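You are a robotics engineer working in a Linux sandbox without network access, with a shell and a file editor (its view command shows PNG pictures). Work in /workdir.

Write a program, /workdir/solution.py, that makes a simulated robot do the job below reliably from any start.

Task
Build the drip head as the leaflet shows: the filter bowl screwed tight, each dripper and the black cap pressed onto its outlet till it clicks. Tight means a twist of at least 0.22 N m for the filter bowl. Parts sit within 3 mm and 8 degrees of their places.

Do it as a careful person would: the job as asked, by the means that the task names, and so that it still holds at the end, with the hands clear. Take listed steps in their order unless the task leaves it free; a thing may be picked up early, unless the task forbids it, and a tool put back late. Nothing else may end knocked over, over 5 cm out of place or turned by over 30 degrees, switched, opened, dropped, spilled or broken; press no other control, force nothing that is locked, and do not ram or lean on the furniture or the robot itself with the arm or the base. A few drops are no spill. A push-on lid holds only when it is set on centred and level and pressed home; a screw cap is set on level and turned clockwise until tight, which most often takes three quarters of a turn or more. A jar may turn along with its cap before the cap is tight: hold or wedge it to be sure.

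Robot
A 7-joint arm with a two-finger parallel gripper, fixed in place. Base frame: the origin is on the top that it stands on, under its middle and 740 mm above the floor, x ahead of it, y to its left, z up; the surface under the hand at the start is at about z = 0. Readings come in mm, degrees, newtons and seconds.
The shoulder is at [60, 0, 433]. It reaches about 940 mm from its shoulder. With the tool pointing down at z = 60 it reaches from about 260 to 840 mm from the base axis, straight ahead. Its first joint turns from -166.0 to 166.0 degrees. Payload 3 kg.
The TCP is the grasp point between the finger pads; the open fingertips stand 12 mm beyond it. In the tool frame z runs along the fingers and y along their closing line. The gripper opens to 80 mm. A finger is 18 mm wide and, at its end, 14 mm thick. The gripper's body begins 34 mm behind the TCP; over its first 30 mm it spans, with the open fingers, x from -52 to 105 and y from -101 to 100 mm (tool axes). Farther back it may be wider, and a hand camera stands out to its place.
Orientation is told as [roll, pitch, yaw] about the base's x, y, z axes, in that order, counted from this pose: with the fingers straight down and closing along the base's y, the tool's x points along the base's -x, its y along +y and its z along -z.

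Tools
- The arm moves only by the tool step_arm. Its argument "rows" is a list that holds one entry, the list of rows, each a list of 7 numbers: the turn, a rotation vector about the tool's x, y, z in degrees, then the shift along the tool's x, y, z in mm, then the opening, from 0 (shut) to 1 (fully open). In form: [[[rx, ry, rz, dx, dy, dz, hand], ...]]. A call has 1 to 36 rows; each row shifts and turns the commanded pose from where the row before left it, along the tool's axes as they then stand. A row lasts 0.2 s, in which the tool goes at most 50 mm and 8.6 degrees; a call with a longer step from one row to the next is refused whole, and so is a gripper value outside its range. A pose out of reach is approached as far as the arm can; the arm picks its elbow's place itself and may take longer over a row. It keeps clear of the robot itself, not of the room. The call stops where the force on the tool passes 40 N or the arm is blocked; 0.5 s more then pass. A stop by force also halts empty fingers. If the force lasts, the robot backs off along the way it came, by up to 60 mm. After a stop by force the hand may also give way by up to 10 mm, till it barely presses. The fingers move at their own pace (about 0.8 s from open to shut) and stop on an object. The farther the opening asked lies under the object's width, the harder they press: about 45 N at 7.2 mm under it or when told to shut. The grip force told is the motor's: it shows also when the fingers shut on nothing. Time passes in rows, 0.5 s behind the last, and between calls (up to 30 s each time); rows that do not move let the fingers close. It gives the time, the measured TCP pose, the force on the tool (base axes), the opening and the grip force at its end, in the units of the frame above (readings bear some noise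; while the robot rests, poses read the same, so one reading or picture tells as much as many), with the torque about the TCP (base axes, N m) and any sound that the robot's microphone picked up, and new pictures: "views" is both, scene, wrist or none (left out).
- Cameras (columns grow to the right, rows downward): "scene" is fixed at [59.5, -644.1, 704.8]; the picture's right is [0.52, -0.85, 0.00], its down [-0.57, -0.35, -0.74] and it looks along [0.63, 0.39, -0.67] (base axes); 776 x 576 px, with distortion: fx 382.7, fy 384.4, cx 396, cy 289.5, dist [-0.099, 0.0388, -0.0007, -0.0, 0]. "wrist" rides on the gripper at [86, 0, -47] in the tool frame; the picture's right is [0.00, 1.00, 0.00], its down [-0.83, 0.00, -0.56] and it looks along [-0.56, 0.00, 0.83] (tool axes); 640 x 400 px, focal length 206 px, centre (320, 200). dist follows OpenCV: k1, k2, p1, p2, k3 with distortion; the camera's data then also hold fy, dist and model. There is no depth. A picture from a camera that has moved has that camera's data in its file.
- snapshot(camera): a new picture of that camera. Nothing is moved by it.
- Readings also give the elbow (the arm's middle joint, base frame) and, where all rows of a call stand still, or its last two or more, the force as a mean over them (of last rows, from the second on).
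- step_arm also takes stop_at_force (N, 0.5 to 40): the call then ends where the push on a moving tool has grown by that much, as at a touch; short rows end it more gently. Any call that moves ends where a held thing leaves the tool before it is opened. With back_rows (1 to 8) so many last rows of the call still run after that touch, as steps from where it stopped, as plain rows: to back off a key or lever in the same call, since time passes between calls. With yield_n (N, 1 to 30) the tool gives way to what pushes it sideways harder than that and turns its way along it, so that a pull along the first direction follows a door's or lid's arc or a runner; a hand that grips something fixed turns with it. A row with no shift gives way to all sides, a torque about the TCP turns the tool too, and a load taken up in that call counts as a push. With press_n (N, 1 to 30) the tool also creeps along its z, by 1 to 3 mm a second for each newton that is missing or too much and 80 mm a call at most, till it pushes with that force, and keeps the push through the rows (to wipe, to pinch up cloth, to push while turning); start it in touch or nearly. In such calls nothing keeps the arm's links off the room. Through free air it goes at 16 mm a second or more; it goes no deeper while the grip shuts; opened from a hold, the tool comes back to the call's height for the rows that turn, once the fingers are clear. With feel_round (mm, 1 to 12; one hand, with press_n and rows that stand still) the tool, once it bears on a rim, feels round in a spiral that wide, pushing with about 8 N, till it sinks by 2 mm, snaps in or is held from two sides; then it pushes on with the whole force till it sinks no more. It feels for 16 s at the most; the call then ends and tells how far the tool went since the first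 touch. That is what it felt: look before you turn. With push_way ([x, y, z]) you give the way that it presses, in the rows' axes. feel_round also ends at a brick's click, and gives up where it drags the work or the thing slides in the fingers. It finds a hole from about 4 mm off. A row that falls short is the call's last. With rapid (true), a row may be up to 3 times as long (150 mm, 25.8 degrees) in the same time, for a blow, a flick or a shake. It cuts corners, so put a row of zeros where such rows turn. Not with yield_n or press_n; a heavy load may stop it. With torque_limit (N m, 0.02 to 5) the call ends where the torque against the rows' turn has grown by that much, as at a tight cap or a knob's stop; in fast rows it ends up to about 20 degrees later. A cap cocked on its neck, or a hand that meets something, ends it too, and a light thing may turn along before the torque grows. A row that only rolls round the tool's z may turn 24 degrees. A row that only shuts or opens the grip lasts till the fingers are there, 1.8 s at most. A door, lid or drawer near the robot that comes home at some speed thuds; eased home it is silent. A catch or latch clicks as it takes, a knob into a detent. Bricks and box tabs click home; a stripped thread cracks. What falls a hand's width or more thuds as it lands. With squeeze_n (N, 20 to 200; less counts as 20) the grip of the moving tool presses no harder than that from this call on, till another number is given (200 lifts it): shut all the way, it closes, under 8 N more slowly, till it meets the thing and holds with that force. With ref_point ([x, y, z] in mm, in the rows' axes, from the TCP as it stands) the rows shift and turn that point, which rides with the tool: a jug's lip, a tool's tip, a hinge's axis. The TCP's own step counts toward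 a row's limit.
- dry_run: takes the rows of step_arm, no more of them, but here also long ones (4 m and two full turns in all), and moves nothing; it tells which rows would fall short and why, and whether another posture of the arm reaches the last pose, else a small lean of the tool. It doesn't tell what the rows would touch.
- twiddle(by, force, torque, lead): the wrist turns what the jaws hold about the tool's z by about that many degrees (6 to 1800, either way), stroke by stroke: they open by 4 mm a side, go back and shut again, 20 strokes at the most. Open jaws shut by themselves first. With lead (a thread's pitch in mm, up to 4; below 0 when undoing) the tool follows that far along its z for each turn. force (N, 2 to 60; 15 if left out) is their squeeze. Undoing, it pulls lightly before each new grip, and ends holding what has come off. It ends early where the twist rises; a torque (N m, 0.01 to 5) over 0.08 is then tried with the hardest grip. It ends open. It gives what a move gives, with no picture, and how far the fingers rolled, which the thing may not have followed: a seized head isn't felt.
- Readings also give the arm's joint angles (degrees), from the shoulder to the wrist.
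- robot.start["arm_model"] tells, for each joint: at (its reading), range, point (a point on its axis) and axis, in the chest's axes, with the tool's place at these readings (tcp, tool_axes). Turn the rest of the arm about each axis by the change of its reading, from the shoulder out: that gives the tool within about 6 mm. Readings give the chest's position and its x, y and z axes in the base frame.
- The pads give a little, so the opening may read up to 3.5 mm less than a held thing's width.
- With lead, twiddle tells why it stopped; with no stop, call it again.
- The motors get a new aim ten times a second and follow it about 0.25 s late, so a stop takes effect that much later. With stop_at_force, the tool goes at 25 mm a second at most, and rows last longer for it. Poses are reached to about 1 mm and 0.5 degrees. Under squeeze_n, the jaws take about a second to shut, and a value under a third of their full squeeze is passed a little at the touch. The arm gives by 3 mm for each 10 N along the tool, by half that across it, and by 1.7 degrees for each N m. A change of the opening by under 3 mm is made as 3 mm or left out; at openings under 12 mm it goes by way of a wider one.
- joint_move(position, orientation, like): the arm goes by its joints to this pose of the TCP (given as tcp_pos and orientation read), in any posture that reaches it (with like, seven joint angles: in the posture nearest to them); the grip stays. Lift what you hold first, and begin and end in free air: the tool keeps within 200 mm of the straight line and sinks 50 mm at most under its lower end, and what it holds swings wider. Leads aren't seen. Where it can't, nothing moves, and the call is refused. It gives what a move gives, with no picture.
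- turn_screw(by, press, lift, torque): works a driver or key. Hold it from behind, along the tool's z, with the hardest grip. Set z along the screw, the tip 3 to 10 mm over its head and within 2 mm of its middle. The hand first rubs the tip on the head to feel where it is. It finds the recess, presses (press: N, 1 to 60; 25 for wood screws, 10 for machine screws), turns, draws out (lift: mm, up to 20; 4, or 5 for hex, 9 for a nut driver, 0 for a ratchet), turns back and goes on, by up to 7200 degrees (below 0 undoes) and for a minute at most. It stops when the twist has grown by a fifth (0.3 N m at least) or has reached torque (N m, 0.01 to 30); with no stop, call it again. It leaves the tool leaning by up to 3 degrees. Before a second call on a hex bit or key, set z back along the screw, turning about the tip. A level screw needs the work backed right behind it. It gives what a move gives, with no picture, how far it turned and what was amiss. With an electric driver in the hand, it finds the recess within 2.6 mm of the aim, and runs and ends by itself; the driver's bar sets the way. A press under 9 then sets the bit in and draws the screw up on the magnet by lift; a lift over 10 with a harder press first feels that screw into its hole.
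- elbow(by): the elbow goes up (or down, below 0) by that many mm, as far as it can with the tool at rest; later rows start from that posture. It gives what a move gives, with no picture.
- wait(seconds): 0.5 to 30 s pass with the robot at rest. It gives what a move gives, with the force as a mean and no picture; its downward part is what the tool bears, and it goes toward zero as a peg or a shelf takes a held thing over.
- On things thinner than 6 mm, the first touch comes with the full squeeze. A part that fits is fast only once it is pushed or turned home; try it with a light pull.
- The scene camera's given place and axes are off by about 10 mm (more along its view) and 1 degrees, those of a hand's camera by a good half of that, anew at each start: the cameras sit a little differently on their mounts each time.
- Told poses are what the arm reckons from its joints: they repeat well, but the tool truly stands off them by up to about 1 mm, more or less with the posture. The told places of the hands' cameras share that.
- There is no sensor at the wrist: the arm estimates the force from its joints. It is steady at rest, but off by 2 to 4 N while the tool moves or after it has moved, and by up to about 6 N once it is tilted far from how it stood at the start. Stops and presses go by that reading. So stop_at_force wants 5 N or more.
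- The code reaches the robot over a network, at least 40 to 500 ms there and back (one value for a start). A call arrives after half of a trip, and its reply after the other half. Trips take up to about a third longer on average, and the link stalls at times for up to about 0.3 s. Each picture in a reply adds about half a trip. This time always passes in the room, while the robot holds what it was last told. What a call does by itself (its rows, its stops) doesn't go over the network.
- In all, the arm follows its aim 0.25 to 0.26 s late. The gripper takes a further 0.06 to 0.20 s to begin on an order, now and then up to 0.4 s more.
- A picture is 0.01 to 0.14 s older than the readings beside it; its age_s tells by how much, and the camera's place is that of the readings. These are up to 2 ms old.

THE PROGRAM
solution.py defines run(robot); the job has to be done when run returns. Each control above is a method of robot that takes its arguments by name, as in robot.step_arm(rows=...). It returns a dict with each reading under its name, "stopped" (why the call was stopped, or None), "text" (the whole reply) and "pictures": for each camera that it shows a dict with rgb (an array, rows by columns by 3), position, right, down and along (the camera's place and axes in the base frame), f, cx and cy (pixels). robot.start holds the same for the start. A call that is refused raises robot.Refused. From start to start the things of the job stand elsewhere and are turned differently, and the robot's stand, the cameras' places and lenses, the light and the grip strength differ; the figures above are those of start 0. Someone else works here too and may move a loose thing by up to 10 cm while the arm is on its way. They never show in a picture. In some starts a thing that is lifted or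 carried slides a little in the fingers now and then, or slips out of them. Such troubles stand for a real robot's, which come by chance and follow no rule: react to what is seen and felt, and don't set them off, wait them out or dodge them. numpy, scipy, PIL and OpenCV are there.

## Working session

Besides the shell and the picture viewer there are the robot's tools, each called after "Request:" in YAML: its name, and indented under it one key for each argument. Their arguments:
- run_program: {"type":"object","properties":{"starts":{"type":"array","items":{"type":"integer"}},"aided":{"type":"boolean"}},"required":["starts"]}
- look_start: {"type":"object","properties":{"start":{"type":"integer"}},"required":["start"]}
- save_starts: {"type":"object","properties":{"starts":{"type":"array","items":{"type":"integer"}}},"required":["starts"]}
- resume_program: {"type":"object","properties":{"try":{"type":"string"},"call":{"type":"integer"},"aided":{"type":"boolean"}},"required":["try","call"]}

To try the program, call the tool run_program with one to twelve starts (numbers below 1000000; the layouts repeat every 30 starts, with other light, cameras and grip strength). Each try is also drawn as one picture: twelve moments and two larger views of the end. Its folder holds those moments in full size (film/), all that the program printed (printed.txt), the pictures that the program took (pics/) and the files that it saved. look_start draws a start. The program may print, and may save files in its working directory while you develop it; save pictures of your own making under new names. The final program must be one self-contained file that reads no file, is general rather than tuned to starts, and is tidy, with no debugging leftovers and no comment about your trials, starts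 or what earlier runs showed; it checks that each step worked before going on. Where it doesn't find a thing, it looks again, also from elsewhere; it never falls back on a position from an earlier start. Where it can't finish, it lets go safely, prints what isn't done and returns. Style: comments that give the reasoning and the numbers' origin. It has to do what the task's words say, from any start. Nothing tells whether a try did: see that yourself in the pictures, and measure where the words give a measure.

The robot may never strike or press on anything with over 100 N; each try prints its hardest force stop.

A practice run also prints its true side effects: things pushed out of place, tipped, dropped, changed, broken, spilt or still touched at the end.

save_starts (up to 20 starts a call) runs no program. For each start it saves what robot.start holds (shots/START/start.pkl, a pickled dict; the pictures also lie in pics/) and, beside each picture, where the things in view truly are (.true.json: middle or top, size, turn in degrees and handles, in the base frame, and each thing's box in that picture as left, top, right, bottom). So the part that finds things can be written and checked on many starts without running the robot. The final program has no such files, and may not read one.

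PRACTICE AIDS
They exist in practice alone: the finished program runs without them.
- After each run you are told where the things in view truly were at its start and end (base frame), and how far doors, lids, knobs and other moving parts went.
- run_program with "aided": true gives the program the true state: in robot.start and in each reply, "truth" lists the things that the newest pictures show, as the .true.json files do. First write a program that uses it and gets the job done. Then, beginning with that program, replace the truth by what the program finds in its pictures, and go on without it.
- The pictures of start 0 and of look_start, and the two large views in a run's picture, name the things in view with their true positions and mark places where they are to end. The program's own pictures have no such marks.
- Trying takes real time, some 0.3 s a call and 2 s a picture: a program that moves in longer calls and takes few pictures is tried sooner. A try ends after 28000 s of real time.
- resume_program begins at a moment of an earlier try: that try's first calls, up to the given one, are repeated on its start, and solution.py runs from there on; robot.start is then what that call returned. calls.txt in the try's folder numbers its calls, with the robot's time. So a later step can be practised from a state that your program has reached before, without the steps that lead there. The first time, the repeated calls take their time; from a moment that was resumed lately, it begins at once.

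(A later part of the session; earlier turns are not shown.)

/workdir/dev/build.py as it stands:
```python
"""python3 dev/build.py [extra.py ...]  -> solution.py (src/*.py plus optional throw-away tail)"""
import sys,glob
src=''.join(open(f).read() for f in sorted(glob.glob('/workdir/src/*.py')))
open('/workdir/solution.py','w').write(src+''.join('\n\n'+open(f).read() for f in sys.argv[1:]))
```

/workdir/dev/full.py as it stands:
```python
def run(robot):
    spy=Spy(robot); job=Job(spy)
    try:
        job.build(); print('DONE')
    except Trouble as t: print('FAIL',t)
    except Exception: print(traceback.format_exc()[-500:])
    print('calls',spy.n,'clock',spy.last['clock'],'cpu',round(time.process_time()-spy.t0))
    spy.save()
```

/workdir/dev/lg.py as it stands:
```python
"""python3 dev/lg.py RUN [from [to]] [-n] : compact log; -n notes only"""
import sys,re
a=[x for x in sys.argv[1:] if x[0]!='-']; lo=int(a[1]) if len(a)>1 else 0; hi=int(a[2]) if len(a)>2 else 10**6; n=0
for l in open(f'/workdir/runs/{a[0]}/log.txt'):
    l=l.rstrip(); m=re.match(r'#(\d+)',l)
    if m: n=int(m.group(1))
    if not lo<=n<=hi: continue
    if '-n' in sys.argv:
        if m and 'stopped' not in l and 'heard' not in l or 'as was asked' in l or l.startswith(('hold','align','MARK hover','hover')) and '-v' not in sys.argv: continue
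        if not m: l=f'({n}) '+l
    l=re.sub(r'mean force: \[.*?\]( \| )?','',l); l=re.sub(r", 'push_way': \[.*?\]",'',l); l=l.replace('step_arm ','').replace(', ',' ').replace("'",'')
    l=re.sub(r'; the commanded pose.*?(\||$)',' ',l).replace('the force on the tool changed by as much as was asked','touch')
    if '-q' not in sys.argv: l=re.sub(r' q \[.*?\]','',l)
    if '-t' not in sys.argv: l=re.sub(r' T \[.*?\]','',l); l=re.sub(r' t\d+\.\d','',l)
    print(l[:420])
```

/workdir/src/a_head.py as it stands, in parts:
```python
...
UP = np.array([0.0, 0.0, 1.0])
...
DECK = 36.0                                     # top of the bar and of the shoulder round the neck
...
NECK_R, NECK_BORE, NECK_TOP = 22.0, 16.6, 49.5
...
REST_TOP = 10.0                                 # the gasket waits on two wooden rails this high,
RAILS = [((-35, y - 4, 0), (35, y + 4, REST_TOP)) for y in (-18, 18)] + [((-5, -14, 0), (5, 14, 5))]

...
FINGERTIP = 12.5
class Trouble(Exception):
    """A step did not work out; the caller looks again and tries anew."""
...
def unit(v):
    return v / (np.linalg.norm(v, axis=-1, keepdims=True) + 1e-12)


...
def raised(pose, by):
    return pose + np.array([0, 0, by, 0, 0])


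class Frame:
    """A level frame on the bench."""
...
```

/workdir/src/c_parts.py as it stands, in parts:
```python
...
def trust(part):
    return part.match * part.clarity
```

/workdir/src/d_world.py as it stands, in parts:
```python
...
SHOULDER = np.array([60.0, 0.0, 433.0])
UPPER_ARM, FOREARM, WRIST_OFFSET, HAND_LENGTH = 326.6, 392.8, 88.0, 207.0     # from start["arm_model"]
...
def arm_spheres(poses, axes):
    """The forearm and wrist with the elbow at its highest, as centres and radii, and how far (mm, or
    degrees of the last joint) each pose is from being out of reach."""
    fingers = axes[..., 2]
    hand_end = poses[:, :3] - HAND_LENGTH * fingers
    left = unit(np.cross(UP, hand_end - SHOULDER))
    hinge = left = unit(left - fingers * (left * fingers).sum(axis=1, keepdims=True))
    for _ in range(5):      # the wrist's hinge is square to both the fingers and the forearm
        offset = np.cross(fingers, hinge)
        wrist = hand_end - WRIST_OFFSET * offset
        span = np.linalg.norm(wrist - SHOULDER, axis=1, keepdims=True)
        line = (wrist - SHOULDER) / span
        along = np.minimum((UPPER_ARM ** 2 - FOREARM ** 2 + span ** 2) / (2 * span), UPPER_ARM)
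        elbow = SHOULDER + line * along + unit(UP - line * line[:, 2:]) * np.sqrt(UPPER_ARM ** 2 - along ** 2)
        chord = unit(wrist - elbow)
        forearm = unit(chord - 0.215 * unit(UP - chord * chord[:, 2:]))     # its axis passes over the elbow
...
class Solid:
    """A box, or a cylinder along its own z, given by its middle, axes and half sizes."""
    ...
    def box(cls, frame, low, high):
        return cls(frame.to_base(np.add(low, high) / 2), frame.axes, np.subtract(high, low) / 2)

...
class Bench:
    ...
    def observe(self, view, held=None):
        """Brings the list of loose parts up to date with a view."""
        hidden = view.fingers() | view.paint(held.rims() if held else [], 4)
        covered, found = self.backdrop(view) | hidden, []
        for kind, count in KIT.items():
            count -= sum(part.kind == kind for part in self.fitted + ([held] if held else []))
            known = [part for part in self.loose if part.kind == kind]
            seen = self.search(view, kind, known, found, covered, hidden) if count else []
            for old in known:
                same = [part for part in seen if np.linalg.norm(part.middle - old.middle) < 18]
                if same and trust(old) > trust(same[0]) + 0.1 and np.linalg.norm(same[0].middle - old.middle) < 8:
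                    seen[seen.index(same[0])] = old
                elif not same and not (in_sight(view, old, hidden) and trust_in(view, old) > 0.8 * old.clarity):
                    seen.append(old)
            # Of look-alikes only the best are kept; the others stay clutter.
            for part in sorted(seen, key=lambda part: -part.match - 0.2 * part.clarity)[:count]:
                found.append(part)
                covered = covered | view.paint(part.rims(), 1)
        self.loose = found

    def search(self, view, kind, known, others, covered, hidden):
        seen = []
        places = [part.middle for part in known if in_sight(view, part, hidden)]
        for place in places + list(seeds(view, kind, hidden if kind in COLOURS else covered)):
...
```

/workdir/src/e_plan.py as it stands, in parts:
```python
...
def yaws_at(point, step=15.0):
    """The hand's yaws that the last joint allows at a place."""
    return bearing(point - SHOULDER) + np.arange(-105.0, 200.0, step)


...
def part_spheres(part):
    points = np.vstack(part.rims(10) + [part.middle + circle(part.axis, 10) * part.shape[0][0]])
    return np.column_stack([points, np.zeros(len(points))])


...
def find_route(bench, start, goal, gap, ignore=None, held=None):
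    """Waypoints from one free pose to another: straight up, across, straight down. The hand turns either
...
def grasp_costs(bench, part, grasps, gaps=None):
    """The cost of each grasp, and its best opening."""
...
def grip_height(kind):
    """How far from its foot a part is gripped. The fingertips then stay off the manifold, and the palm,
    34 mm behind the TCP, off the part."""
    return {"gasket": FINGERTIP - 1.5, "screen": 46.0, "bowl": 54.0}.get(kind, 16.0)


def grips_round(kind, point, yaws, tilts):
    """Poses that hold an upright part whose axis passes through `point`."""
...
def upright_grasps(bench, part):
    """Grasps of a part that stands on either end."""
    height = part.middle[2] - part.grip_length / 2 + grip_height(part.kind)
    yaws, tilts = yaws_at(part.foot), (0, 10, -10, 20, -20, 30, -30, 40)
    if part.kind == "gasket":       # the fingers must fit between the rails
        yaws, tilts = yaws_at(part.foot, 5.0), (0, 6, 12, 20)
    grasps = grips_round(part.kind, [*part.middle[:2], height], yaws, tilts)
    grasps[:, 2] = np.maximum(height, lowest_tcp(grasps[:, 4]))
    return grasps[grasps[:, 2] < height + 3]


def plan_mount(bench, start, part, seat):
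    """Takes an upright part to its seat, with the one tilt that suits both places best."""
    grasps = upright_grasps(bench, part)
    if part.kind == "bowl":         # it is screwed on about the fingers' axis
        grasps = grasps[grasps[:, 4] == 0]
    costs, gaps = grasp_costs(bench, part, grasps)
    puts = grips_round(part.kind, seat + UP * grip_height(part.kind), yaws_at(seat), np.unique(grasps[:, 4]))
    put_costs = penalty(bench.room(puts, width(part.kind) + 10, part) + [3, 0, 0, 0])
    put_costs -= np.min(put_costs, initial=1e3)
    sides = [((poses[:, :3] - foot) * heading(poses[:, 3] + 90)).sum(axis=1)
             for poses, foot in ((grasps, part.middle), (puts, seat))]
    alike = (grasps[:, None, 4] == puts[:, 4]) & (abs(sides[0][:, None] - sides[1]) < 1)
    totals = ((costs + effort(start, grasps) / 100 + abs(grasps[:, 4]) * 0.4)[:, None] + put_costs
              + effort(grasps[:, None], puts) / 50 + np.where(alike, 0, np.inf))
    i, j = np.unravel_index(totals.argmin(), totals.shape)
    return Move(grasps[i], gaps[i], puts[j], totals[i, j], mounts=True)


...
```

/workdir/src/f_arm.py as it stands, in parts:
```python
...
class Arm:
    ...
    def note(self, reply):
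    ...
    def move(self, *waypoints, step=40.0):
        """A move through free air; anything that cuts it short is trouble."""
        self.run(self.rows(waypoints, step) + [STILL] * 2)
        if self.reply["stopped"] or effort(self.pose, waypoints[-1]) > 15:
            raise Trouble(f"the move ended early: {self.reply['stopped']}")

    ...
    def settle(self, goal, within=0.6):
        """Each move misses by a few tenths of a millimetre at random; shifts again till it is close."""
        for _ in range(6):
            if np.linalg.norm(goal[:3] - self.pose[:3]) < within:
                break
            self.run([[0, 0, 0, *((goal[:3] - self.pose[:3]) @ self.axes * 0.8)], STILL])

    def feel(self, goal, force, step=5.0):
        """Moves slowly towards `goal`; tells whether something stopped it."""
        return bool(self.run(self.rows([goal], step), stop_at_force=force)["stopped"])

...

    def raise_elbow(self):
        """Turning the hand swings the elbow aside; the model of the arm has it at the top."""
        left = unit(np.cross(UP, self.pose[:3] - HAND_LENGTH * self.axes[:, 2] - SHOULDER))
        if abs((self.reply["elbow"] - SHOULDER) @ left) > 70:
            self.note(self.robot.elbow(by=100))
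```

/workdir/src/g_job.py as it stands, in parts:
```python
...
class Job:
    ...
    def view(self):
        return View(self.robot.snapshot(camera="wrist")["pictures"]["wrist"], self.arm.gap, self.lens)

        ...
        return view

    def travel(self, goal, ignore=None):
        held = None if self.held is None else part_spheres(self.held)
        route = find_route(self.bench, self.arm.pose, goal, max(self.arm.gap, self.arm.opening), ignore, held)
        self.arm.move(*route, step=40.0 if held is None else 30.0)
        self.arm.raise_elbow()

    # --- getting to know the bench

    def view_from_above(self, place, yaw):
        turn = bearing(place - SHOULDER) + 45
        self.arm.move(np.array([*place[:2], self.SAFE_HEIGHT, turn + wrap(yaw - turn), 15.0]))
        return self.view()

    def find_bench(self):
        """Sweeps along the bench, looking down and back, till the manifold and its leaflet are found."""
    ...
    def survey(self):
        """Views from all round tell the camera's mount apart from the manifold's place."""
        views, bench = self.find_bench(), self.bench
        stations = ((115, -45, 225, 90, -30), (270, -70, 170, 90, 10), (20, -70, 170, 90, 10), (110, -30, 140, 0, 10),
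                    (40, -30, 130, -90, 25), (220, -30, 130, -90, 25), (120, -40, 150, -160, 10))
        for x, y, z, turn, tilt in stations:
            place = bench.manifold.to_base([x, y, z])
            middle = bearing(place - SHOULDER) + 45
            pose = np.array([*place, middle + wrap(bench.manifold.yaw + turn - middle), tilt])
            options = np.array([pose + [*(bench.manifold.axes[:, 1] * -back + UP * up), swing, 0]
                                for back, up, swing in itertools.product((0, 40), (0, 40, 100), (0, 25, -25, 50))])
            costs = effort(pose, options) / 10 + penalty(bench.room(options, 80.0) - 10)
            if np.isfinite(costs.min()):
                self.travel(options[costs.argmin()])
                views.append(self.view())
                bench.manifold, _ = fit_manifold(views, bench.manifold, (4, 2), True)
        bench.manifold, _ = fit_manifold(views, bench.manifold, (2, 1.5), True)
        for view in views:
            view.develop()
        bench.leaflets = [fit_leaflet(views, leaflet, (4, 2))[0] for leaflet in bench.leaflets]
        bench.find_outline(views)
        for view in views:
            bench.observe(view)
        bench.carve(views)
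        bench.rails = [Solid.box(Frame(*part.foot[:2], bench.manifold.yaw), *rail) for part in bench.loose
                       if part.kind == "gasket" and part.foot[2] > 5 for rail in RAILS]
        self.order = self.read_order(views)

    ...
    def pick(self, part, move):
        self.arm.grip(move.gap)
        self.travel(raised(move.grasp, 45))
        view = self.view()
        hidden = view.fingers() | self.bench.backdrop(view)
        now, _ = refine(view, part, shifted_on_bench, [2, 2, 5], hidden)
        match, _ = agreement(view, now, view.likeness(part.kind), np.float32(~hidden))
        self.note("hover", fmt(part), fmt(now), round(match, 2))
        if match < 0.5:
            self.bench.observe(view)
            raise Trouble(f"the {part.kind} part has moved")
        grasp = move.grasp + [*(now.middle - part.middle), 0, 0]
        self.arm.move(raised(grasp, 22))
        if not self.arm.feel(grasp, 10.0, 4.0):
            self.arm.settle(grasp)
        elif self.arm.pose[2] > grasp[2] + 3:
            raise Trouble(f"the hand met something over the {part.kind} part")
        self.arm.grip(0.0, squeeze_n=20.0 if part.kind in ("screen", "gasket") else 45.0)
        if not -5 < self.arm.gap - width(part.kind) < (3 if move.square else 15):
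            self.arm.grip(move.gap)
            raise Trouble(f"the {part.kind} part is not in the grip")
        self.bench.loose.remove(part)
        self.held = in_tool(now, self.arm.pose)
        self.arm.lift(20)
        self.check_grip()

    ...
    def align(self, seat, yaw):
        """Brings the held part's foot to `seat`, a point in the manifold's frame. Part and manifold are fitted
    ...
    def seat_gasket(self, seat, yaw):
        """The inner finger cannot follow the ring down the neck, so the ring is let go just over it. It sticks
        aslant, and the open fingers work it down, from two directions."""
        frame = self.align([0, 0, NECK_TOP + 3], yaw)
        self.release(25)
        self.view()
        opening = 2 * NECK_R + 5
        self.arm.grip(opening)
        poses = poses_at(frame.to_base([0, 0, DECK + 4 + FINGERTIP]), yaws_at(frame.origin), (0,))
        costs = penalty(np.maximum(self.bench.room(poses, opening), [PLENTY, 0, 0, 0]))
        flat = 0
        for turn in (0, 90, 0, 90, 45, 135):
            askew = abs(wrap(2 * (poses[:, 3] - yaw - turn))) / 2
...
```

```bash
cd /workdir && python3 - <<'EOF'
import re
def sub(f,a,b,n=1):
    s=open(f).read(); assert a in s,(f,a); open(f,'w').write(s.replace(a,b) if n==0 else s.replace(a,b,n))
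open('dev/ed.py','w').write('''def sub(f,a,b,n=1):
    f='/workdir/src/'+[x for x in __import__('os').listdir('/workdir/src') if x[0]==f][0]
    s=open(f).read(); assert a in s,(f,a); open(f,'w').write(s.replace(a,b) if n==0 else s.replace(a,b,n))
def between(f,a,b,new):
    f='/workdir/src/'+[x for x in __import__('os').listdir('/workdir/src') if x[0]==f][0]
    s=open(f).read(); i=s.index(a); j=s.index(b,i+1) if b else len(s); open(f,'w').write(s[:i]+new+s[j:])
''')
exec(open('dev/ed.py').read())
sub('a','(35, y + 4, REST_TOP))','(35, y + 4, REST_TOP - 1))')
sub('e','''    34 mm behind the TCP, off the part."""
    return {"gasket": FINGERTIP - 1.5,''','''    34 mm behind the TCP, off the part. The gasket stands proud of the fingertips, so that the neck can take it."""
    return {"gasket": FINGERTIP + 1.8,''')
sub('e','''    if part.kind == "gasket":       # the fingers must fit between the rails
        yaws, tilts = yaws_at(part.foot, 5.0), (0, 6, 12, 20)''','''    if part.kind == "gasket":       # so shallow a grip bears little tilt
        yaws, tilts = yaws_at(part.foot, 5.0), (0, 4, 8)''')
sub('e','''    costs, gaps = grasp_costs(bench, part, grasps)
    puts = grips_round(''','''    elif part.kind == "gasket":     # it is let go at the top of the neck
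        seat = seat + UP * (NECK_TOP + 3 - DECK)
    costs, gaps = grasp_costs(bench, part, grasps)
    puts = grips_round(''')
between('g','''        bench.rails = [Solid.box(Frame(*part.foot''','        self.order = self.read','')
sub('d','''        self.loose = found
''','''        self.loose = found
        for part in found:
            if part.kind == "gasket" and part.foot[2] > 5 and trust(part) > 0.6:
                self.rails = [Solid.box(Frame(*part.foot[:2], self.manifold.yaw), *rail) for rail in RAILS]
''')
between('g','    def travel(','    # --- getting','''    def travel(self, goal, ignore=None):
        held = None if self.held is None else part_spheres(self.held)
        route = find_route(self.bench, self.arm.pose, goal, max(self.arm.gap, self.arm.opening), ignore, held)
        self.arm.follow(route, 40.0 if held is None else 30.0)

''')
between('f','    def raise_elbow',None,'''    def follow(self, route, step):
        """Turning the hand swings the elbow aside, by about 0.6 mm a degree. The model of the arm has it at
        the top, so it is put back there after every 60 degrees."""
        waypoints = []
        for start, goal in zip([self.pose, *route], route):
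            for pose in np.linspace(start, goal, int(abs(goal[3] - start[3]) / 60) + 2)[1:]:
                if waypoints and abs(pose[3] - self.pose[3]) > 62:
                    self.move(*waypoints, step=step)
                    self.raise_elbow()
                    waypoints = []
                waypoints.append(pose)
        self.move(*waypoints, step=step)
        self.raise_elbow()

    def raise_elbow(self):
        left = unit(np.cross(UP, self.pose[:3] - HAND_LENGTH * self.axes[:, 2] - SHOULDER))
        if abs((self.reply["elbow"] - SHOULDER) @ left) > 35:
            self.note(self.robot.elbow(by=100))
''')
sub('f','for _ in range(6):','for _ in range(5):')
sub('g','''        if not self.arm.feel(grasp, 10.0, 4.0):
            self.arm.settle(grasp)
        elif self.arm.pose[2] > grasp[2] + 3:
            raise Trouble(f"the hand met something over the {part.kind} part")
''','''        touched = self.arm.feel(grasp, 10.0, 4.0)
        if self.arm.pose[2] > grasp[2] + 3:
            raise Trouble(f"the hand met something over the {part.kind} part")
        if part.kind == "gasket" and not touched:
            self.arm.settle(grasp, 0.45)
''')
sub('g','''        """The inner finger cannot follow the ring down the neck, so the ring is let go just over it. It sticks
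        aslant, and the open fingers work it down, from two directions."""
        frame = self.align([0, 0, NECK_TOP + 3], yaw)
''','''        """The inner finger cannot follow the ring down the neck, so the ring is let go at its top. It may stick
        aslant, and the open fingers work it down, from two directions."""
        frame = self.align([0, 0, NECK_TOP + 3], yaw)
        self.arm.feel(raised(self.arm.pose, -6), 5.0, 1.0)
        self.view()
''')
EOF
python3 dev/build.py dev/dbg.py dev/full.py; python3 - <<'EOF'
import re,numpy as np,pickle
# lateral swing of the elbow seen in logs
print(open('/workdir/runs/030_start2/log.txt').read().count('elbow'))
EOF
```

```text
3
```

Request:
run_program:
  starts: [2,3,4,6,7,8]
  aided: true

```text
start 2: the program ran to its end; ended at 1276 s after 729 calls; force stops 2, the hardest at 50 N; side effects: none; picture: runs/032_start2/film.png
truly, at the start (base frame, mm): filter screen middle [686.0, 80.0, 31.0], turned 118.0 degrees; rubber gasket middle [836.0, -84.0, 12.0], turned 94.0 degrees; filter bowl middle [685.0, -44.0, 27.0], turned -1.0 degrees; blue dripper middle [709.0, 319.0, 10.0], turned 10.0 degrees; red dripper middle [775.0, 147.0, 10.0], turned 131.0 degrees; blanking cap middle [836.0, 69.0, 10.0], turned 98.0 degrees; yellow dripper middle [827.0, 133.0, 10.0], turned 119.0 degrees; red dripper middle [765.0, 278.0, 10.0], turned 16.0 degrees; green dripper middle [826.0, -12.0, 10.0], turned -73.0 degrees; leaflet middle [426.0, 86.0, 133.0], turned 74.0 degrees
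truly, at the end (base frame, mm): rubber gasket middle [638.0, 48.0, 38.0], turned 94.0 degrees; filter bowl middle [636.0, 48.0, 75.0], turned -42.0 degrees; blue dripper middle [709.0, 319.0, 10.0], turned 10.0 degrees; red dripper middle [775.0, 147.0, 10.0], turned 131.0 degrees; blanking cap middle [836.0, 69.0, 10.0], turned 98.0 degrees; yellow dripper middle [827.0, 133.0, 10.0], turned 119.0 degrees; red dripper middle [765.0, 278.0, 10.0], turned 16.0 degrees; green dripper middle [826.0, -12.0, 10.0], turned -73.0 degrees; leaflet middle [426.0, 86.0, 133.0], turned 74.0 degrees; long axle sleeve middle [728.0, 470.0, 19.0], turned 94.0 degrees; nylon sheave middle [802.0, 490.0, 8.0], turned 94.0 degrees; short collar middle [723.0, 535.0, 6.0], turned 94.0 degrees
T: the bowl does not get tight
T: no way to take the bowl part
T: no way to take the bowl part
T: no way to take the bowl part
FAIL no way to take the bowl part
calls 729 clock 1275.9 cpu 21

start 3: the program ran to its end; ended at 1322 s after 841 calls; force stops 7, the hardest at 55 N; side effects: none; picture: runs/032_start3/film.png
truly, at the start (base frame, mm): filter screen middle [680.0, 97.0, 31.0], turned -60.0 degrees; rubber gasket middle [747.0, -171.0, 12.0], turned 87.0 degrees; filter bowl middle [568.0, -175.0, 27.0], turned -4.0 degrees; blue dripper middle [677.0, -85.0, 10.0], turned -103.0 degrees; red dripper middle [626.0, 61.0, 10.0], turned 24.0 degrees; blanking cap middle [600.0, 338.0, 10.0], turned -17.0 degrees; yellow dripper middle [806.0, -91.0, 10.0], turned 84.0 degrees; red dripper middle [591.0, -92.0, 10.0], turned -26.0 degrees; green dripper middle [771.0, -244.0, 10.0], turned 42.0 degrees
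truly, at the end (base frame, mm): rubber gasket middle [565.0, -15.0, 38.0], turned 87.0 degrees; filter bowl middle [565.0, -16.0, 75.0], turned -92.0 degrees; blue dripper middle [677.0, -85.0, 10.0], turned -103.0 degrees; red dripper middle [626.0, 61.0, 10.0], turned 24.0 degrees; blanking cap middle [600.0, 338.0, 10.0], turned -17.0 degrees; yellow dripper middle [806.0, -91.0, 10.0], turned 84.0 degrees; red dripper middle [591.0, -92.0, 10.0], turned -26.0 degrees; green dripper middle [771.0, -244.0, 10.0], turned 42.0 degrees; leaflet middle [381.0, 146.0, 133.0], turned 79.0 degrees; long axle sleeve middle [707.0, 392.0, 19.0], turned 87.0 degrees; ignition lead boot middle [157.0, 96.0, 7.0], turned 87.0 degrees; ignition lead boot middle [160.0, 155.0, 7.0], turned 87.0 degrees; nylon sheave middle [783.0, 403.0, 8.0], turned 87.0 degrees
T: the bowl does not get tight
T: the move ended early: stopped in row 2: the force on the tool passed its limit at 55 N (the readings are from after the stop); the commanded pose is now the measured one
T: the move ended early: stopped in row 2: the force on the tool passed its limit at 48 N (the readings are from after the stop); the commanded pose is now the measured one
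T: no way to take the bowl part
T: no way to take the bowl part
T: no way to take the bowl part
FAIL no way to take the bowl part
calls 841 clock 1321.4 cpu 19

start 4: the program ran to its end; ended at 147 s after 78 calls; force stops 0; side effects: none; picture: runs/032_start4/film.png
truly, at the start (base frame, mm): filter screen middle [739.0, 163.0, 31.0], turned 13.0 degrees; rubber gasket middle [693.0, -109.0, 12.0], turned 87.0 degrees; filter bowl middle [688.0, -13.0, 27.0], turned 47.0 degrees; blue dripper middle [699.0, 212.0, 10.0], turned -41.0 degrees; red dripper middle [692.0, -166.0, 10.0], turned -51.0 degrees; blanking cap middle [528.0, 376.0, 10.0], turned -138.0 degrees; yellow dripper middle [568.0, 31.0, 10.0], turned -23.0 degrees; red dripper middle [585.0, 90.0, 10.0], turned 158.0 degrees; green dripper middle [529.0, -97.0, 10.0], turned -176.0 degrees; leaflet middle [341.0, 53.0, 133.0], turned 92.0 degrees
truly, at the end (base frame, mm): filter screen middle [739.0, 163.0, 31.0], turned 13.0 degrees; rubber gasket middle [579.0, 34.0, 2.0], turned -130.0 degrees; filter bowl middle [688.0, -13.0, 27.0], turned 47.0 degrees; blue dripper middle [699.0, 212.0, 10.0], turned -41.0 degrees; red dripper middle [692.0, -166.0, 10.0], turned -51.0 degrees; blanking cap middle [528.0, 376.0, 10.0], turned -138.0 degrees; yellow dripper middle [573.0, 30.0, 10.0], turned -49.0 degrees; red dripper middle [585.0, 90.0, 10.0], turned 158.0 degrees; green dripper middle [529.0, -97.0, 10.0], turned -176.0 degrees; leaflet middle [341.0, 53.0, 133.0], turned 92.0 degrees
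T: the move ended early: stopped in row 13: the held thing left the tool; the commanded pose is now the measured one
T: the hand met something over the gasket part
T: the hand met something over the gasket part
T: the hand met something over the gasket part
FAIL the hand met something over the gasket part
calls 78 clock 147.2 cpu 13

start 6: the program ran to its end; ended at 169 s after 108 calls; force stops 1, the hardest at 52 N; side effects: none; picture: runs/032_start6/film.png
truly, at the start (base frame, mm): filter screen middle [851.0, -104.0, 31.0], turned -59.0 degrees; rubber gasket middle [823.0, -39.0, 12.0], turned 93.0 degrees; filter bowl middle [703.0, 132.0, 27.0], turned -137.0 degrees; blue dripper middle [721.0, 250.0, 10.0], turned 121.0 degrees; red dripper middle [663.0, 378.0, 10.0], turned -44.0 degrees; blanking cap middle [743.0, 320.0, 10.0], turned 77.0 degrees; yellow dripper middle [715.0, 368.0, 10.0], turned 109.0 degrees; red dripper middle [783.0, 64.0, 10.0], turned -64.0 degrees; green dripper middle [806.0, 267.0, 10.0], turned -56.0 degrees; leaflet middle [426.0, 225.0, 133.0], turned 93.0 degrees
truly, at the end (base frame, mm): filter screen middle [625.0, 94.0, 67.0], turned -56.0 degrees; rubber gasket middle [626.0, 94.0, 38.0], turned 98.0 degrees; filter bowl middle [703.0, 132.0, 27.0], turned -137.0 degrees; blue dripper middle [721.0, 250.0, 10.0], turned 121.0 degrees; red dripper middle [663.0, 378.0, 10.0], turned -44.0 degrees; blanking cap middle [743.0, 320.0, 10.0], turned 77.0 degrees; yellow dripper middle [715.0, 368.0, 10.0], turned 109.0 degrees; red dripper middle [783.0, 64.0, 10.0], turned -64.0 degrees; green dripper middle [806.0, 267.0, 10.0], turned -56.0 degrees; leaflet middle [418.0,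 224.0, 133.0], turned 92.0 degrees; long axle sleeve middle [721.0, 516.0, 19.0], turned 93.0 degrees; nylon sheave middle [795.0, 535.0, 8.0], turned 93.0 degrees; short collar middle [717.0, 580.0, 6.0], turned 93.0 degrees
T: no way to take the bowl part
T: no way to take the bowl part
T: no way to take the bowl part
FAIL no way to take the bowl part
calls 108 clock 169.4 cpu 14

start 7: the program ran to its end; ended at 109 s after 68 calls; force stops 0; side effects: none; picture: runs/032_start7/film.png
truly, at the start (base frame, mm): filter screen middle [588.0, -126.0, 31.0], turned 114.0 degrees; rubber gasket middle [741.0, -202.0, 12.0], turned 83.0 degrees; filter bowl middle [763.0, -27.0, 27.0], turned 145.0 degrees; blue dripper middle [746.0, 234.0, 10.0], turned -161.0 degrees; red dripper middle [591.0, -195.0, 10.0], turned 73.0 degrees; blanking cap middle [697.0, 252.0, 10.0], turned -59.0 degrees; yellow dripper middle [728.0, 299.0, 10.0], turned 97.0 degrees; red dripper middle [706.0, 91.0, 10.0], turned 29.0 degrees; green dripper middle [745.0, 146.0, 10.0], turned 55.0 degrees; leaflet middle [379.0, 120.0, 133.0], turned 84.0 degrees
truly, at the end (base frame, mm): filter screen middle [588.0, -126.0, 31.0], turned 114.0 degrees; rubber gasket middle [716.0, -178.0, 7.0], turned 83.0 degrees; filter bowl middle [763.0, -27.0, 27.0], turned 145.0 degrees; blue dripper middle [746.0, 234.0, 10.0], turned -161.0 degrees; red dripper middle [591.0, -195.0, 10.0], turned 73.0 degrees; blanking cap middle [697.0, 252.0, 10.0], turned -59.0 degrees; yellow dripper middle [728.0, 299.0, 10.0], turned 97.0 degrees; red dripper middle [706.0, 91.0, 10.0], turned 29.0 degrees; green dripper middle [745.0, 146.0, 10.0], turned 55.0 degrees
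T: the move ended early: stopped in row 6: the held thing left the tool; the commanded pose is now the measured one
T: the gasket part has moved
T: no way to take the gasket part
T: no way to take the gasket part
T: no way to take the gasket part
FAIL no way to take the gasket part
calls 68 clock 109.2 cpu 12

start 8: the program ran to its end; ended at 708 s after 391 calls; force stops 2, the hardest at 72 N; side effects: none; picture: runs/032_start8/film.png
truly, at the start (base frame, mm): filter screen middle [559.0, 22.0, 31.0], turned -169.0 degrees; rubber gasket middle [736.0, -47.0, 12.0], turned 87.0 degrees; filter bowl middle [663.0, 137.0, 27.0], turned 0.0 degrees; blue dripper middle [759.0, 289.0, 10.0], turned 67.0 degrees; red dripper middle [587.0, -56.0, 10.0], turned -83.0 degrees; blanking cap middle [718.0, 198.0, 10.0], turned 10.0 degrees; yellow dripper middle [671.0, 239.0, 10.0], turned -179.0 degrees; red dripper middle [799.0, 72.0, 10.0], turned -177.0 degrees; green dripper middle [760.0, 123.0, 10.0], turned 24.0 degrees; leaflet middle [371.0, 123.0, 133.0], turned 95.0 degrees; ignition lead boot middle [148.0, 276.0, 7.0], turned 87.0 degrees; ignition lead boot middle [145.0, 217.0, 7.0], turned 87.0 degrees
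truly, at the end (base frame, mm): rubber gasket middle [554.0, 106.0, 38.0], turned 85.0 degrees; filter bowl middle [553.0, 107.0, 75.0], turned -100.0 degrees; blue dripper middle [759.0, 289.0, 10.0], turned 67.0 degrees; red dripper middle [587.0, -56.0, 10.0], turned -83.0 degrees; blanking cap middle [718.0, 198.0, 10.0], turned 10.0 degrees; yellow dripper middle [671.0, 239.0, 10.0], turned -179.0 degrees; red dripper middle [799.0, 72.0, 10.0], turned -177.0 degrees; green dripper middle [760.0, 123.0, 10.0], turned 24.0 degrees; leaflet middle [371.0, 123.0, 133.0], turned 95.0 degrees; long axle sleeve middle [693.0, 516.0, 19.0], turned 87.0 degrees
T: the bowl does not get tight
T: no way to take the bowl part
T: no way to take the bowl part
T: no way to take the bowl part
FAIL no way to take the bowl part
calls 391 clock 708.1 cpu 18
```

```bash
cd /workdir; python3 dev/lg.py 032_start2 -n | cut -c1-200 | head -48; echo; python3 dev/lg.py 032_start8 -n | cut -c1-200 | head -45
```

```text
(39) bowl(683.9,-43.2,27.2|0 m0.92 c0.92) gasket(843.9,-97.2,2.0|up m0.61 c0.29) blue(713.4,321.2,10.0|-170 m0.84 c0.95) green(826.0,-14.8,10.0|107 m0.88 c0.89) red(768.4,280.4,10.0|up m0.91 c0.90) re
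(39) MARK step0 call 39
(41) PLAN gasket(835.5,-83.5,12.0|up m0.88 c1.00) [833.8 -58.0 24.3 183.9 4.0] 14.0 [633.5 74.2 67.5 184.8 4.0] 26 True
(66) gasket height 4.4
(76) gasket height 4.0
(77) MARK step1 call 77
(80) PLAN screen(685.6,80.5,31.0|up m0.88 c1.00) [685.6 80.5 46.0 22.3 0.0] 40.0 [635.6 48.7 82.7 19.8 0.0] 5 True
(101) screen foot 36.8
(103) MARK step2 call 103
(105) PLAN bowl(684.0,-42.6,27.2|-1 m0.96 c1.00) [686.0 -42.6 27.1 -1.0 10.0] 64.0 [720.4 -87.8 27.8 -80.0 10.0] 29 False
(123) PLAN bowl(717.3,-84.2,27.2|-79 m0.95 c1.00) [721.0 -103.3 26.2 -79.2 45.0] 64.0 [720.0 -85.8 55.2 47.6 -48.0] 18 False
(141) PLAN bowl(719.4,-86.6,35.0|up m0.88 c1.00) [719.4 -86.6 54.0 37.5 0.0] 64.0 [635.6 48.7 94.7 34.8 0.0] 5 True
(157) bowl foot 50.9
(160) turned 120 0.05 102.4
(165) turned 240 -0.01 95.9
(170) turned 360 -0.07 97.5
(175) turned 480 -0.05 96.2
(180) turned 600 0.01 97.0
(185) turned 720 0.05 96.3
(190) turned 841 0.02 95.5
(195) turned 961 -0.05 96.8
#199 14 {press_n: 4.0 torque_limit: 0.35} [637.4 48.2 96.1] [-0.2 -0.5 -10.3] F [0.4 1.3 -0.7] gap 51.0 18.5 stopped in row 14: the torque grew by the amount asked 
(200) turned 1081 -0.21 95.9
#204 14 {press_n: 4.0 torque_limit: 0.35} [635.6 49.1 97.8] [0.2 0.4 106.4] F [2.3 0.1 1.0] gap 51.0 18.8 stopped in row 2: the torque grew by the amount asked 
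(205) turned 1084 0.01 97.8
#206 14 {press_n: 4.0 torque_limit: 0.35} [635.7 50.5 97.4] [0.1 0.5 98.5] F [0.7 2.7 1.0] gap 50.1 16.9 stopped in row 3: the torque grew by the amount asked 
(207) turned 1092 -0.05 97.4
#208 13 {press_n: 4.0 torque_limit: 0.35} [636.2 49.5 97.2] [0.0 0.4 87.7] F [1.5 0.6 1.6] gap 51.0 19.2 stopped in row 3: the torque grew by the amount asked 
(209) turned 1103 0.03 97.2
#210 12 {press_n: 4.0 torque_limit: 0.35} [636.5 49.8 97.0] [0.1 0.3 81.3] F [1.7 3.1 2.1] gap 51.0 18.8 stopped in row 3: the torque grew by the amount asked 
(211) turned 1109 -0.03 97.0
#212 11 {press_n: 4.0 torque_limit: 0.35} [637.2 50.9 96.7] [0.1 0.3 65.4] F [0.8 2.6 1.0] gap 50.4 17.4 stopped in row 3: the torque grew by the amount asked 
(213) turned 1125 -0.06 96.7
#214 10 {press_n: 4.0 torque_limit: 0.35} [636.9 50.2 96.8] [0.1 0.2 65.7] F [0.6 0.8 3.3] gap 50.7 19.2 stopped in row 2: the torque grew by the amount asked 
(215) turned 1125 -0.1 96.8
#216 10 {press_n: 4.0 torque_limit: 0.35} [637.0 50.1 96.7] [0.1 0.2 60.7] F [0.9 0.9 0.7] gap 51.0 19.3 stopped in row 2: the torque grew by the amount asked 
(217) turned 1130 -0.08 96.7
#218 9 {press_n: 4.0 torque_limit: 0.35} [637.8 49.4 96.1] [0.1 0.1 40.4] F [1.4 -0.1 2.2] gap 50.7 18.2 stopped in row 3: the torque grew by the amount asked 
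(219) turned 1151 0.24 95.9
(221) turned 1201 0.34 94.6
#225 14 {press_n: 4.0 torque_limit: 0.35} [635.0 50.9 97.0] [0.1 0.4 108.4] F [0.2 2.8 1.5] gap 50.4 19.1 stopped in row 2: the torque grew by the amount asked 
(226) turned 1202 -0.06 96.9
#227 14 {press_n: 4.0 torque_limit: 0.35} [635.7 49.8 96.5] [0.2 0.3 107.5] F [2.2 -1.2 0.1] gap 51.0 19.9 stopped in row 2: the torque grew by the amount asked 
(228) turned 1203 -0.11 96.5
#229 14 {press_n: 4.0 torque_limit: 0.35} [635.4 52.2 96.5] [0.1 0.4 100.1] F [1.4 1.5 2.4] gap 50.1 17.1 stopped in row 3: the torque grew by the amount asked 
(230) turned 1210 -0.04 96.5
#231 13 {press_n: 4.0 torque_limit: 0.35} [636.1 50.6 96.0] [0.1 0.2 87.0] F [0.9 1.1 0.6] gap 50.7 19.0 stopped in row 3: the torque grew by the amount asked 
(232) turned 1223 0.01 96.0

(44) bowl(663.3,137.4,27.2|0 m0.90 c0.98) gasket(744.5,-65.2,2.0|up m0.60 c0.28) blue(760.2,294.3,10.0|-113 m0.77 c0.94) green(765.7,125.9,10.0|-157 m0.92 c0.98) red(795.6,71.2,10.0|-1 m0.97 c0.61) re
(44) MARK step0 call 44
(46) PLAN gasket(736.1,-46.3,12.0|up m0.86 c1.00) [737.9 -20.9 24.3 176.1 0.0] 14.0 [554.0 133.0 66.9 177.3 0.0] 18 True
#79 12 {press_n: 16.0} [552.2 107.9 52.4] [0.0 -0.1 -177.7] F [-0.9 0.5 0.7] gap 49.0 0.0 stops so far: 1 the hardest at 72 N | stopped in row 10: the force on the tool passed its limit at 72 N (the r
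(80) gasket height 3.9
(85) gasket height 3.6
(86) MARK step1 call 86
(89) PLAN screen(558.6,22.0,31.0|up m0.85 c1.00) [558.6 22.0 46.0 107.5 0.0] 40.0 [552.8 107.5 82.1 102.3 0.0] 4 True
(101) screen foot 48.2
#102 2 {press_n: 8.0 feel_round: 3.0} [553.2 108.4 81.7] [0.2 2.3 102.0] F [1.2 1.7 0.7] gap 24.4 16.0 the tool went since the first touch: [-1.1 0.3 -12.6] | stops so far: 1 the hardest at 72 N | sto
(104) MARK step2 call 104
(106) PLAN bowl(662.7,137.3,27.2|0 m0.93 c1.00) [682.2 137.2 26.2 -0.4 35.0] 64.0 [676.6 75.0 56.4 81.8 -54.0] 30 False
(126) PLAN bowl(676.0,70.1,35.0|up m0.87 c1.00) [676.0 70.1 54.0 111.5 0.0] 64.0 [552.8 107.5 94.1 117.3 0.0] 5 True
(141) bowl foot 51.6
(144) turned 120 0.1 104.6
(149) turned 240 0.1 97.6
(154) turned 359 0.2 98.1
(159) turned 479 -0.02 98.6
(164) turned 598 0.18 99.9
(169) turned 718 0.17 98.5
(174) turned 837 0.09 99.0
#178 14 {press_n: 4.0 torque_limit: 0.35} [549.9 96.9 98.6] [0.3 0.7 73.9] F [2.4 3.5 0.1] gap 49.9 16.8 stops so far: 1 the hardest at 72 N | stopped in row 6: the torque grew by the amount asked 
(179) turned 880 0.17 98.6
(181) turned 959 0.21 97.8
#185 14 {press_n: 4.0 torque_limit: 0.35} [543.4 98.3 99.5] [0.2 0.4 42.9] F [1.6 3.3 1.7] gap 48.8 16.9 stops so far: 1 the hardest at 72 N | stopped in row 8: the torque grew by the amount asked 
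(186) turned 1032 0.1 99.5
#187 7 {press_n: 4.0 torque_limit: 0.35} [539.9 104.5 99.4] [0.2 0.7 12.7] F [0.5 1.1 1.6] gap 48.8 16.8 stops so far: 1 the hardest at 72 N | stopped in row 4: the torque grew by the amount asked 
(188) turned 1063 0.14 99.4
(190) turned 1082 0.25 99.0
(195) turned 1201 0.11 96.7
(200) turned 1321 0.11 99.2
#204 14 {press_n: 4.0 torque_limit: 0.35} [553.3 97.4 99.5] [0.1 0.3 91.2] F [0.6 0.2 1.2] gap 49.9 16.2 stops so far: 1 the hardest at 72 N | stopped in row 4: the torque grew by the amount asked 
(205) turned 1347 0.05 99.5
(207) turned 1436 0.27 98.5
#211 14 {press_n: 4.0 torque_limit: 0.35} [553.4 94.3 99.4] [0.1 0.2 89.6] F [0.7 0.0 0.7] gap 49.0 27.4 stops so far: 1 the hardest at 72 N | stopped in row 4: the torque grew by the amount asked 
(212) turned 1463 0.21 99.4
#213 11 {press_n: 4.0 torque_limit: 0.35} [540.3 105.4 98.9] [0.0 1.0 8.4] F [0.5 0.7 0.1] gap 49.0 28.0 stops so far: 2 the hardest at 72 N | stopped in row 9: the force on the tool passed its limit 
(214) turned 1544 -0.05 98.9
(219) turned 1664 0.01 99.4
(224) turned 1784 0.07 97.7
#228 14 {press_n: 4.0 torque_limit: 0.35} [551.2 107.4 98.8] [0.0 0.2 1.4] F [5.2 -0.8 -1.1] gap 49.9 28.2 stops so far: 2 the hardest at 72 N | stopped in row 14: the torque grew by the amount asked 
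(229) turned 1900 0.26 98.8
#233 14 {press_n: 4.0 torque_limit: 0.35} [554.1 105.7 100.9] [0.0 0.2 114.7] F [0.1 3.1 2.7] gap 49.9 28.1 stops so far: 2 the hardest at 72 N | stopped in row 2: the torque grew by the amount asked 
(234) turned 1902 0.0 101.0
#235 14 {press_n: 4.0 torque_limit: 0.35} [554.8 104.8 100.9] [-0.1 0.2 114.5] F [2.7 0.9 0.4] gap 49.9 27.6 stops so far: 2 the hardest at 72 N | stopped in row 2: the torque grew by the amount askedTraceback (most recent call last):
  File "/workdir/dev/lg.py", line 15, in <module>
    print(l[:420])
    ~~~~~^^^^^^^^^
BrokenPipeError: [Errno 32] Broken pipe
```

```bash
cd /workdir && python3 dev/lg.py 032_start4 28 52 | cut -c1-220; echo; python3 dev/lg.py 032_start7 27 46 | cut -c1-220; echo; python3 dev/lg.py 032_start6 -n | cut -c1-260
```

```text
#28 7  [553.1 264.8 131.9] [0.2 24.8 -3.0] F [-1.3 0.6 -0.6] gap 79.9 0.0 
#29 snap 9
#30 11  [555.4 213.7 150.3] [0.1 17.5 -37.7] F [-0.1 0.9 -2.0] gap 79.9 0.1 
#31 elbow  {by: 100} [555.3 213.8 150.3] [0.1 17.5 -37.7] F [0.0 0.9 -2.0] gap 79.9 0.0 out of reach approached as far as the arm can: row 1
#32 9  [557.8 163.1 150.2] [-0.1 10.1 -73.2] F [-0.2 0.6 -1.0] gap 79.9 0.0 
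#33 elbow  {by: 100} [557.8 163.1 150.2] [-0.1 10.1 -73.2] F [-0.3 0.8 -1.0] gap 79.9 0.1 out of reach approached as far as the arm can: row 1
#34 snap 10
bowl(694.2,-25.9,27.2|-136 m0.82 c0.40) gasket(695.5,-117.7,2.0|up m0.80 c0.75) blue(703.2,210.0,10.0|139 m0.77 c0.82) green(524.9,-98.1,10.0|5 m0.87 c0.72) red(582.1,91.5,10.0|-22 m0.83 c1.00) red(694.7,-170.1,10.0|128 
MARK step0 call 34
#35 15  [700.3 -188.3 105.4] [-0.3 14.8 -85.7] F [-0.5 1.1 -1.5] gap 79.9 0.1 
#36 elbow  {by: 100} [700.4 -188.6 105.7] [-0.2 14.8 -85.7] F [0.2 0.2 -1.8] gap 79.9 0.1 out of reach approached as far as the arm can: row 1
#37 snap 11
PLAN gasket(693.8,-109.5,12.0|up m0.89 c1.00) [714.7 -94.8 24.3 -54.8 0.0] 14.0 [532.0 60.6 67.2 -54.2 0.0] 32 True
#38 1  [700.3 -188.5 105.5] [-0.3 14.8 -85.7] F [0.1 0.3 -1.8] gap 14.0 0.0 
#39 11  [714.7 -94.9 69.0] [0.4 -0.1 -54.9] F [1.0 0.8 -0.4] gap 14.0 0.0 
#40 elbow  {by: 100} [715.1 -95.2 69.6] [0.3 -0.1 -54.8] F [0.3 -0.7 -1.1] gap 14.0 0.0 out of reach approached as far as the arm can: row 1
#41 snap 12
hover gasket(693.8,-109.5,12.0|up m0.89 c1.00) gasket(693.8,-110.5,12.0|up m1.00 c0.00) 0.82
#42 3  [714.8 -95.6 46.2] [-0.1 0.1 -54.8] F [-1.3 1.5 -1.2] gap 14.0 0.1 
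#43 6 {stop_at_force: 10.0} [713.9 -95.6 24.1] [-0.1 0.1 -54.8] F [-0.5 0.6 -1.3] gap 14.0 0.0
#44 2  [715.4 -95.2 24.4] [-0.1 0.1 -54.8] F [-1.1 0.5 -1.1] gap 14.0 0.0
#45 2  [714.4 -96.4 24.3] [-0.1 0.1 -54.8] F [-0.3 0.9 -1.4] gap 14.0 0.0
#46 2  [714.5 -95.5 24.1] [-0.1 0.1 -54.8] F [-0.5 0.6 -1.0] gap 14.0 0.1
#47 1 {squeeze_n: 20.0} [714.4 -95.5 24.0] [-0.1 0.1 -54.8] F [-0.5 0.6 -1.1] gap 6.2 36.9 
#48 2  [714.0 -95.6 44.6] [0.3 0.0 -54.8] F [0.4 0.3 -1.2] gap 6.2 37.0
#49 16  [532.5 60.6 95.1] [-0.1 -0.1 -54.4] F [-0.4 -0.6 -0.3] gap 0.0 2.6 stopped in row 13: the held thing left the tool 
TROUBLE the move ended early: stopped in row 13: the held thing left the tool 
#50 3  [532.5 60.9 135.0] [-0.1 0.0 -54.4] F [-0.6 -0.1 -1.3] gap 0.0 2.5
#51 1  [532.6 60.8 134.8] [-0.1 0.0 -54.4] F [-0.8 0.0 -1.4] gap 20.0 0.0 
#52 13  [566.9 0.0 173.4] [0.4 14.9 -39.0] F [0.1 1.1 -1.9] gap 20.0 0.1 

#27 11  [625.3 129.5 150.4] [0.1 17.4 -42.0] F [-0.3 0.7 0.0] gap 80.1 0.0 
#28 elbow  {by: 100} [625.2 129.5 150.3] [0.1 17.4 -42.0] F [-0.4 0.7 0.0] gap 80.1 0.1 out of reach approached as far as the arm can: row 1
#29 9  [624.0 78.8 150.4] [-0.1 10.2 -76.6] F [-0.5 1.1 0.5] gap 80.1 0.0 
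#30 elbow  {by: 100} [624.3 77.7 150.1] [-0.1 10.1 -76.7] F [-0.5 0.2 0.5] gap 80.1 0.3 out of reach approached as far as the arm can: row 1
#31 snap 10
bowl(762.9,-26.8,27.2|146 m0.96 c1.00) gasket(742.2,-209.9,2.0|up m0.56 c0.74) blue(742.0,233.1,10.0|19 m0.86 c0.99) green(749.0,150.0,10.0|-123 m0.90 c0.89) red(710.3,93.6,10.0|-150 m0.80 c0.94) yellow(727.6,303.9,10.0|
MARK step0 call 31
#32 15  [739.0 -280.1 105.7] [0.2 15.0 -92.3] F [-0.6 0.3 -1.6] gap 80.1 0.0 
#33 snap 11
PLAN gasket(741.6,-201.8,12.0|up m0.88 c1.00) [738.7 -227.1 24.3 -6.5 0.0] 14.0 [567.8 -60.4 67.1 -3.9 0.0] 18 True
#34 1  [739.0 -280.0 105.7] [0.2 15.0 -92.3] F [-0.7 0.3 -1.6] gap 13.7 0.1 
#35 13  [739.1 -253.9 105.7] [-0.2 -0.1 -49.2] F [0.6 0.6 0.8] gap 13.7 0.0 
#36 13  [738.6 -226.3 69.7] [0.3 0.0 -6.6] F [0.0 0.5 -1.0] gap 13.7 0.0 
#37 snap 12
hover gasket(741.6,-201.8,12.0|up m0.88 c1.00) gasket(742.1,-201.5,12.0|up m1.00 c0.00) 0.79
#38 3  [739.0 -227.7 46.0] [-0.2 0.0 -6.6] F [-0.1 1.6 -0.6] gap 13.7 0.0 
#39 6 {stop_at_force: 10.0} [739.7 -226.9 24.8] [-0.2 0.0 -6.6] F [1.0 1.3 0.6] gap 13.7 0.1
#40 2  [738.8 -226.6 24.3] [-0.2 0.0 -6.6] F [0.9 0.0 0.5] gap 13.7 0.0
#41 2  [738.8 -226.6 24.2] [-0.2 0.0 -6.6] F [0.9 0.0 0.6] gap 13.7 0.0
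#42 2  [739.6 -226.8 24.4] [-0.2 0.0 -6.6] F [0.8 0.8 1.2] gap 13.7 0.2
#43 1 {squeeze_n: 20.0} [739.6 -226.9 24.3] [-0.2 0.0 -6.1] F [0.2 -0.7 0.0] gap 6.2 31.4 
#44 2  [739.6 -226.7 44.1] [0.3 0.0 -6.1] F [0.9 1.4 -0.1] gap 6.2 31.1
#45 15  [678.2 -166.5 95.7] [-0.3 -0.3 -5.6] F [0.9 0.7 0.2] gap 0.0 2.0 stopped in row 6: the held thing left the tool 
TROUBLE the move ended early: stopped in row 6: the held thing left the tool 
#46 3  [678.6 -166.9 135.6] [-0.2 -0.1 -5.6] F [0.4 1.6 0.3] gap 0.0 2.1

(29) bowl(703.7,132.3,27.2|-137 m0.88 c1.00) gasket(833.3,-57.1,2.0|up m0.58 c0.27) blue(719.2,254.4,10.0|-61 m0.74 c1.00) green(808.6,264.2,10.0|125 m0.90 c0.83) red(667.0,375.6,10.0|137 m0.95 c1.00) red(785.9,59.8,10.0|116 m0.73 c0.98) yellow(714.4,373.3,10.
(29) MARK step0 call 29
(33) PLAN gasket(823.4,-39.3,12.0|up m0.79 c1.00) [798.1 -42.5 24.3 97.1 0.0] 14.0 [600.2 90.5 67.0 99.5 0.0] 31 True
(65) gasket height 8.4
#70 12 {press_n: 16.0} [627.1 96.2 52.5] [-0.1 0.0 14.4] F [-0.2 1.5 6.1] gap 49.0 0.0 stops so far: 1 the hardest at 52 N | stopped in row 10: the force on the tool passed its limit at 52 N (the readings are from after the stop) 
(71) gasket height 4.0
(77) gasket height 4.1
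(78) MARK step1 call 78
(80) PLAN screen(851.5,-103.3,31.0|up m0.86 c1.00) [851.5 -103.3 46.0 157.6 20.0] 40.0 [625.3 94.7 82.2 159.5 20.0] 16 True
(94) screen foot 35.8
(96) MARK step2 call 96
(98) TROUBLE no way to take the bowl part
(102) TROUBLE no way to take the bowl part
(106) TROUBLE no way to take the bowl part
```

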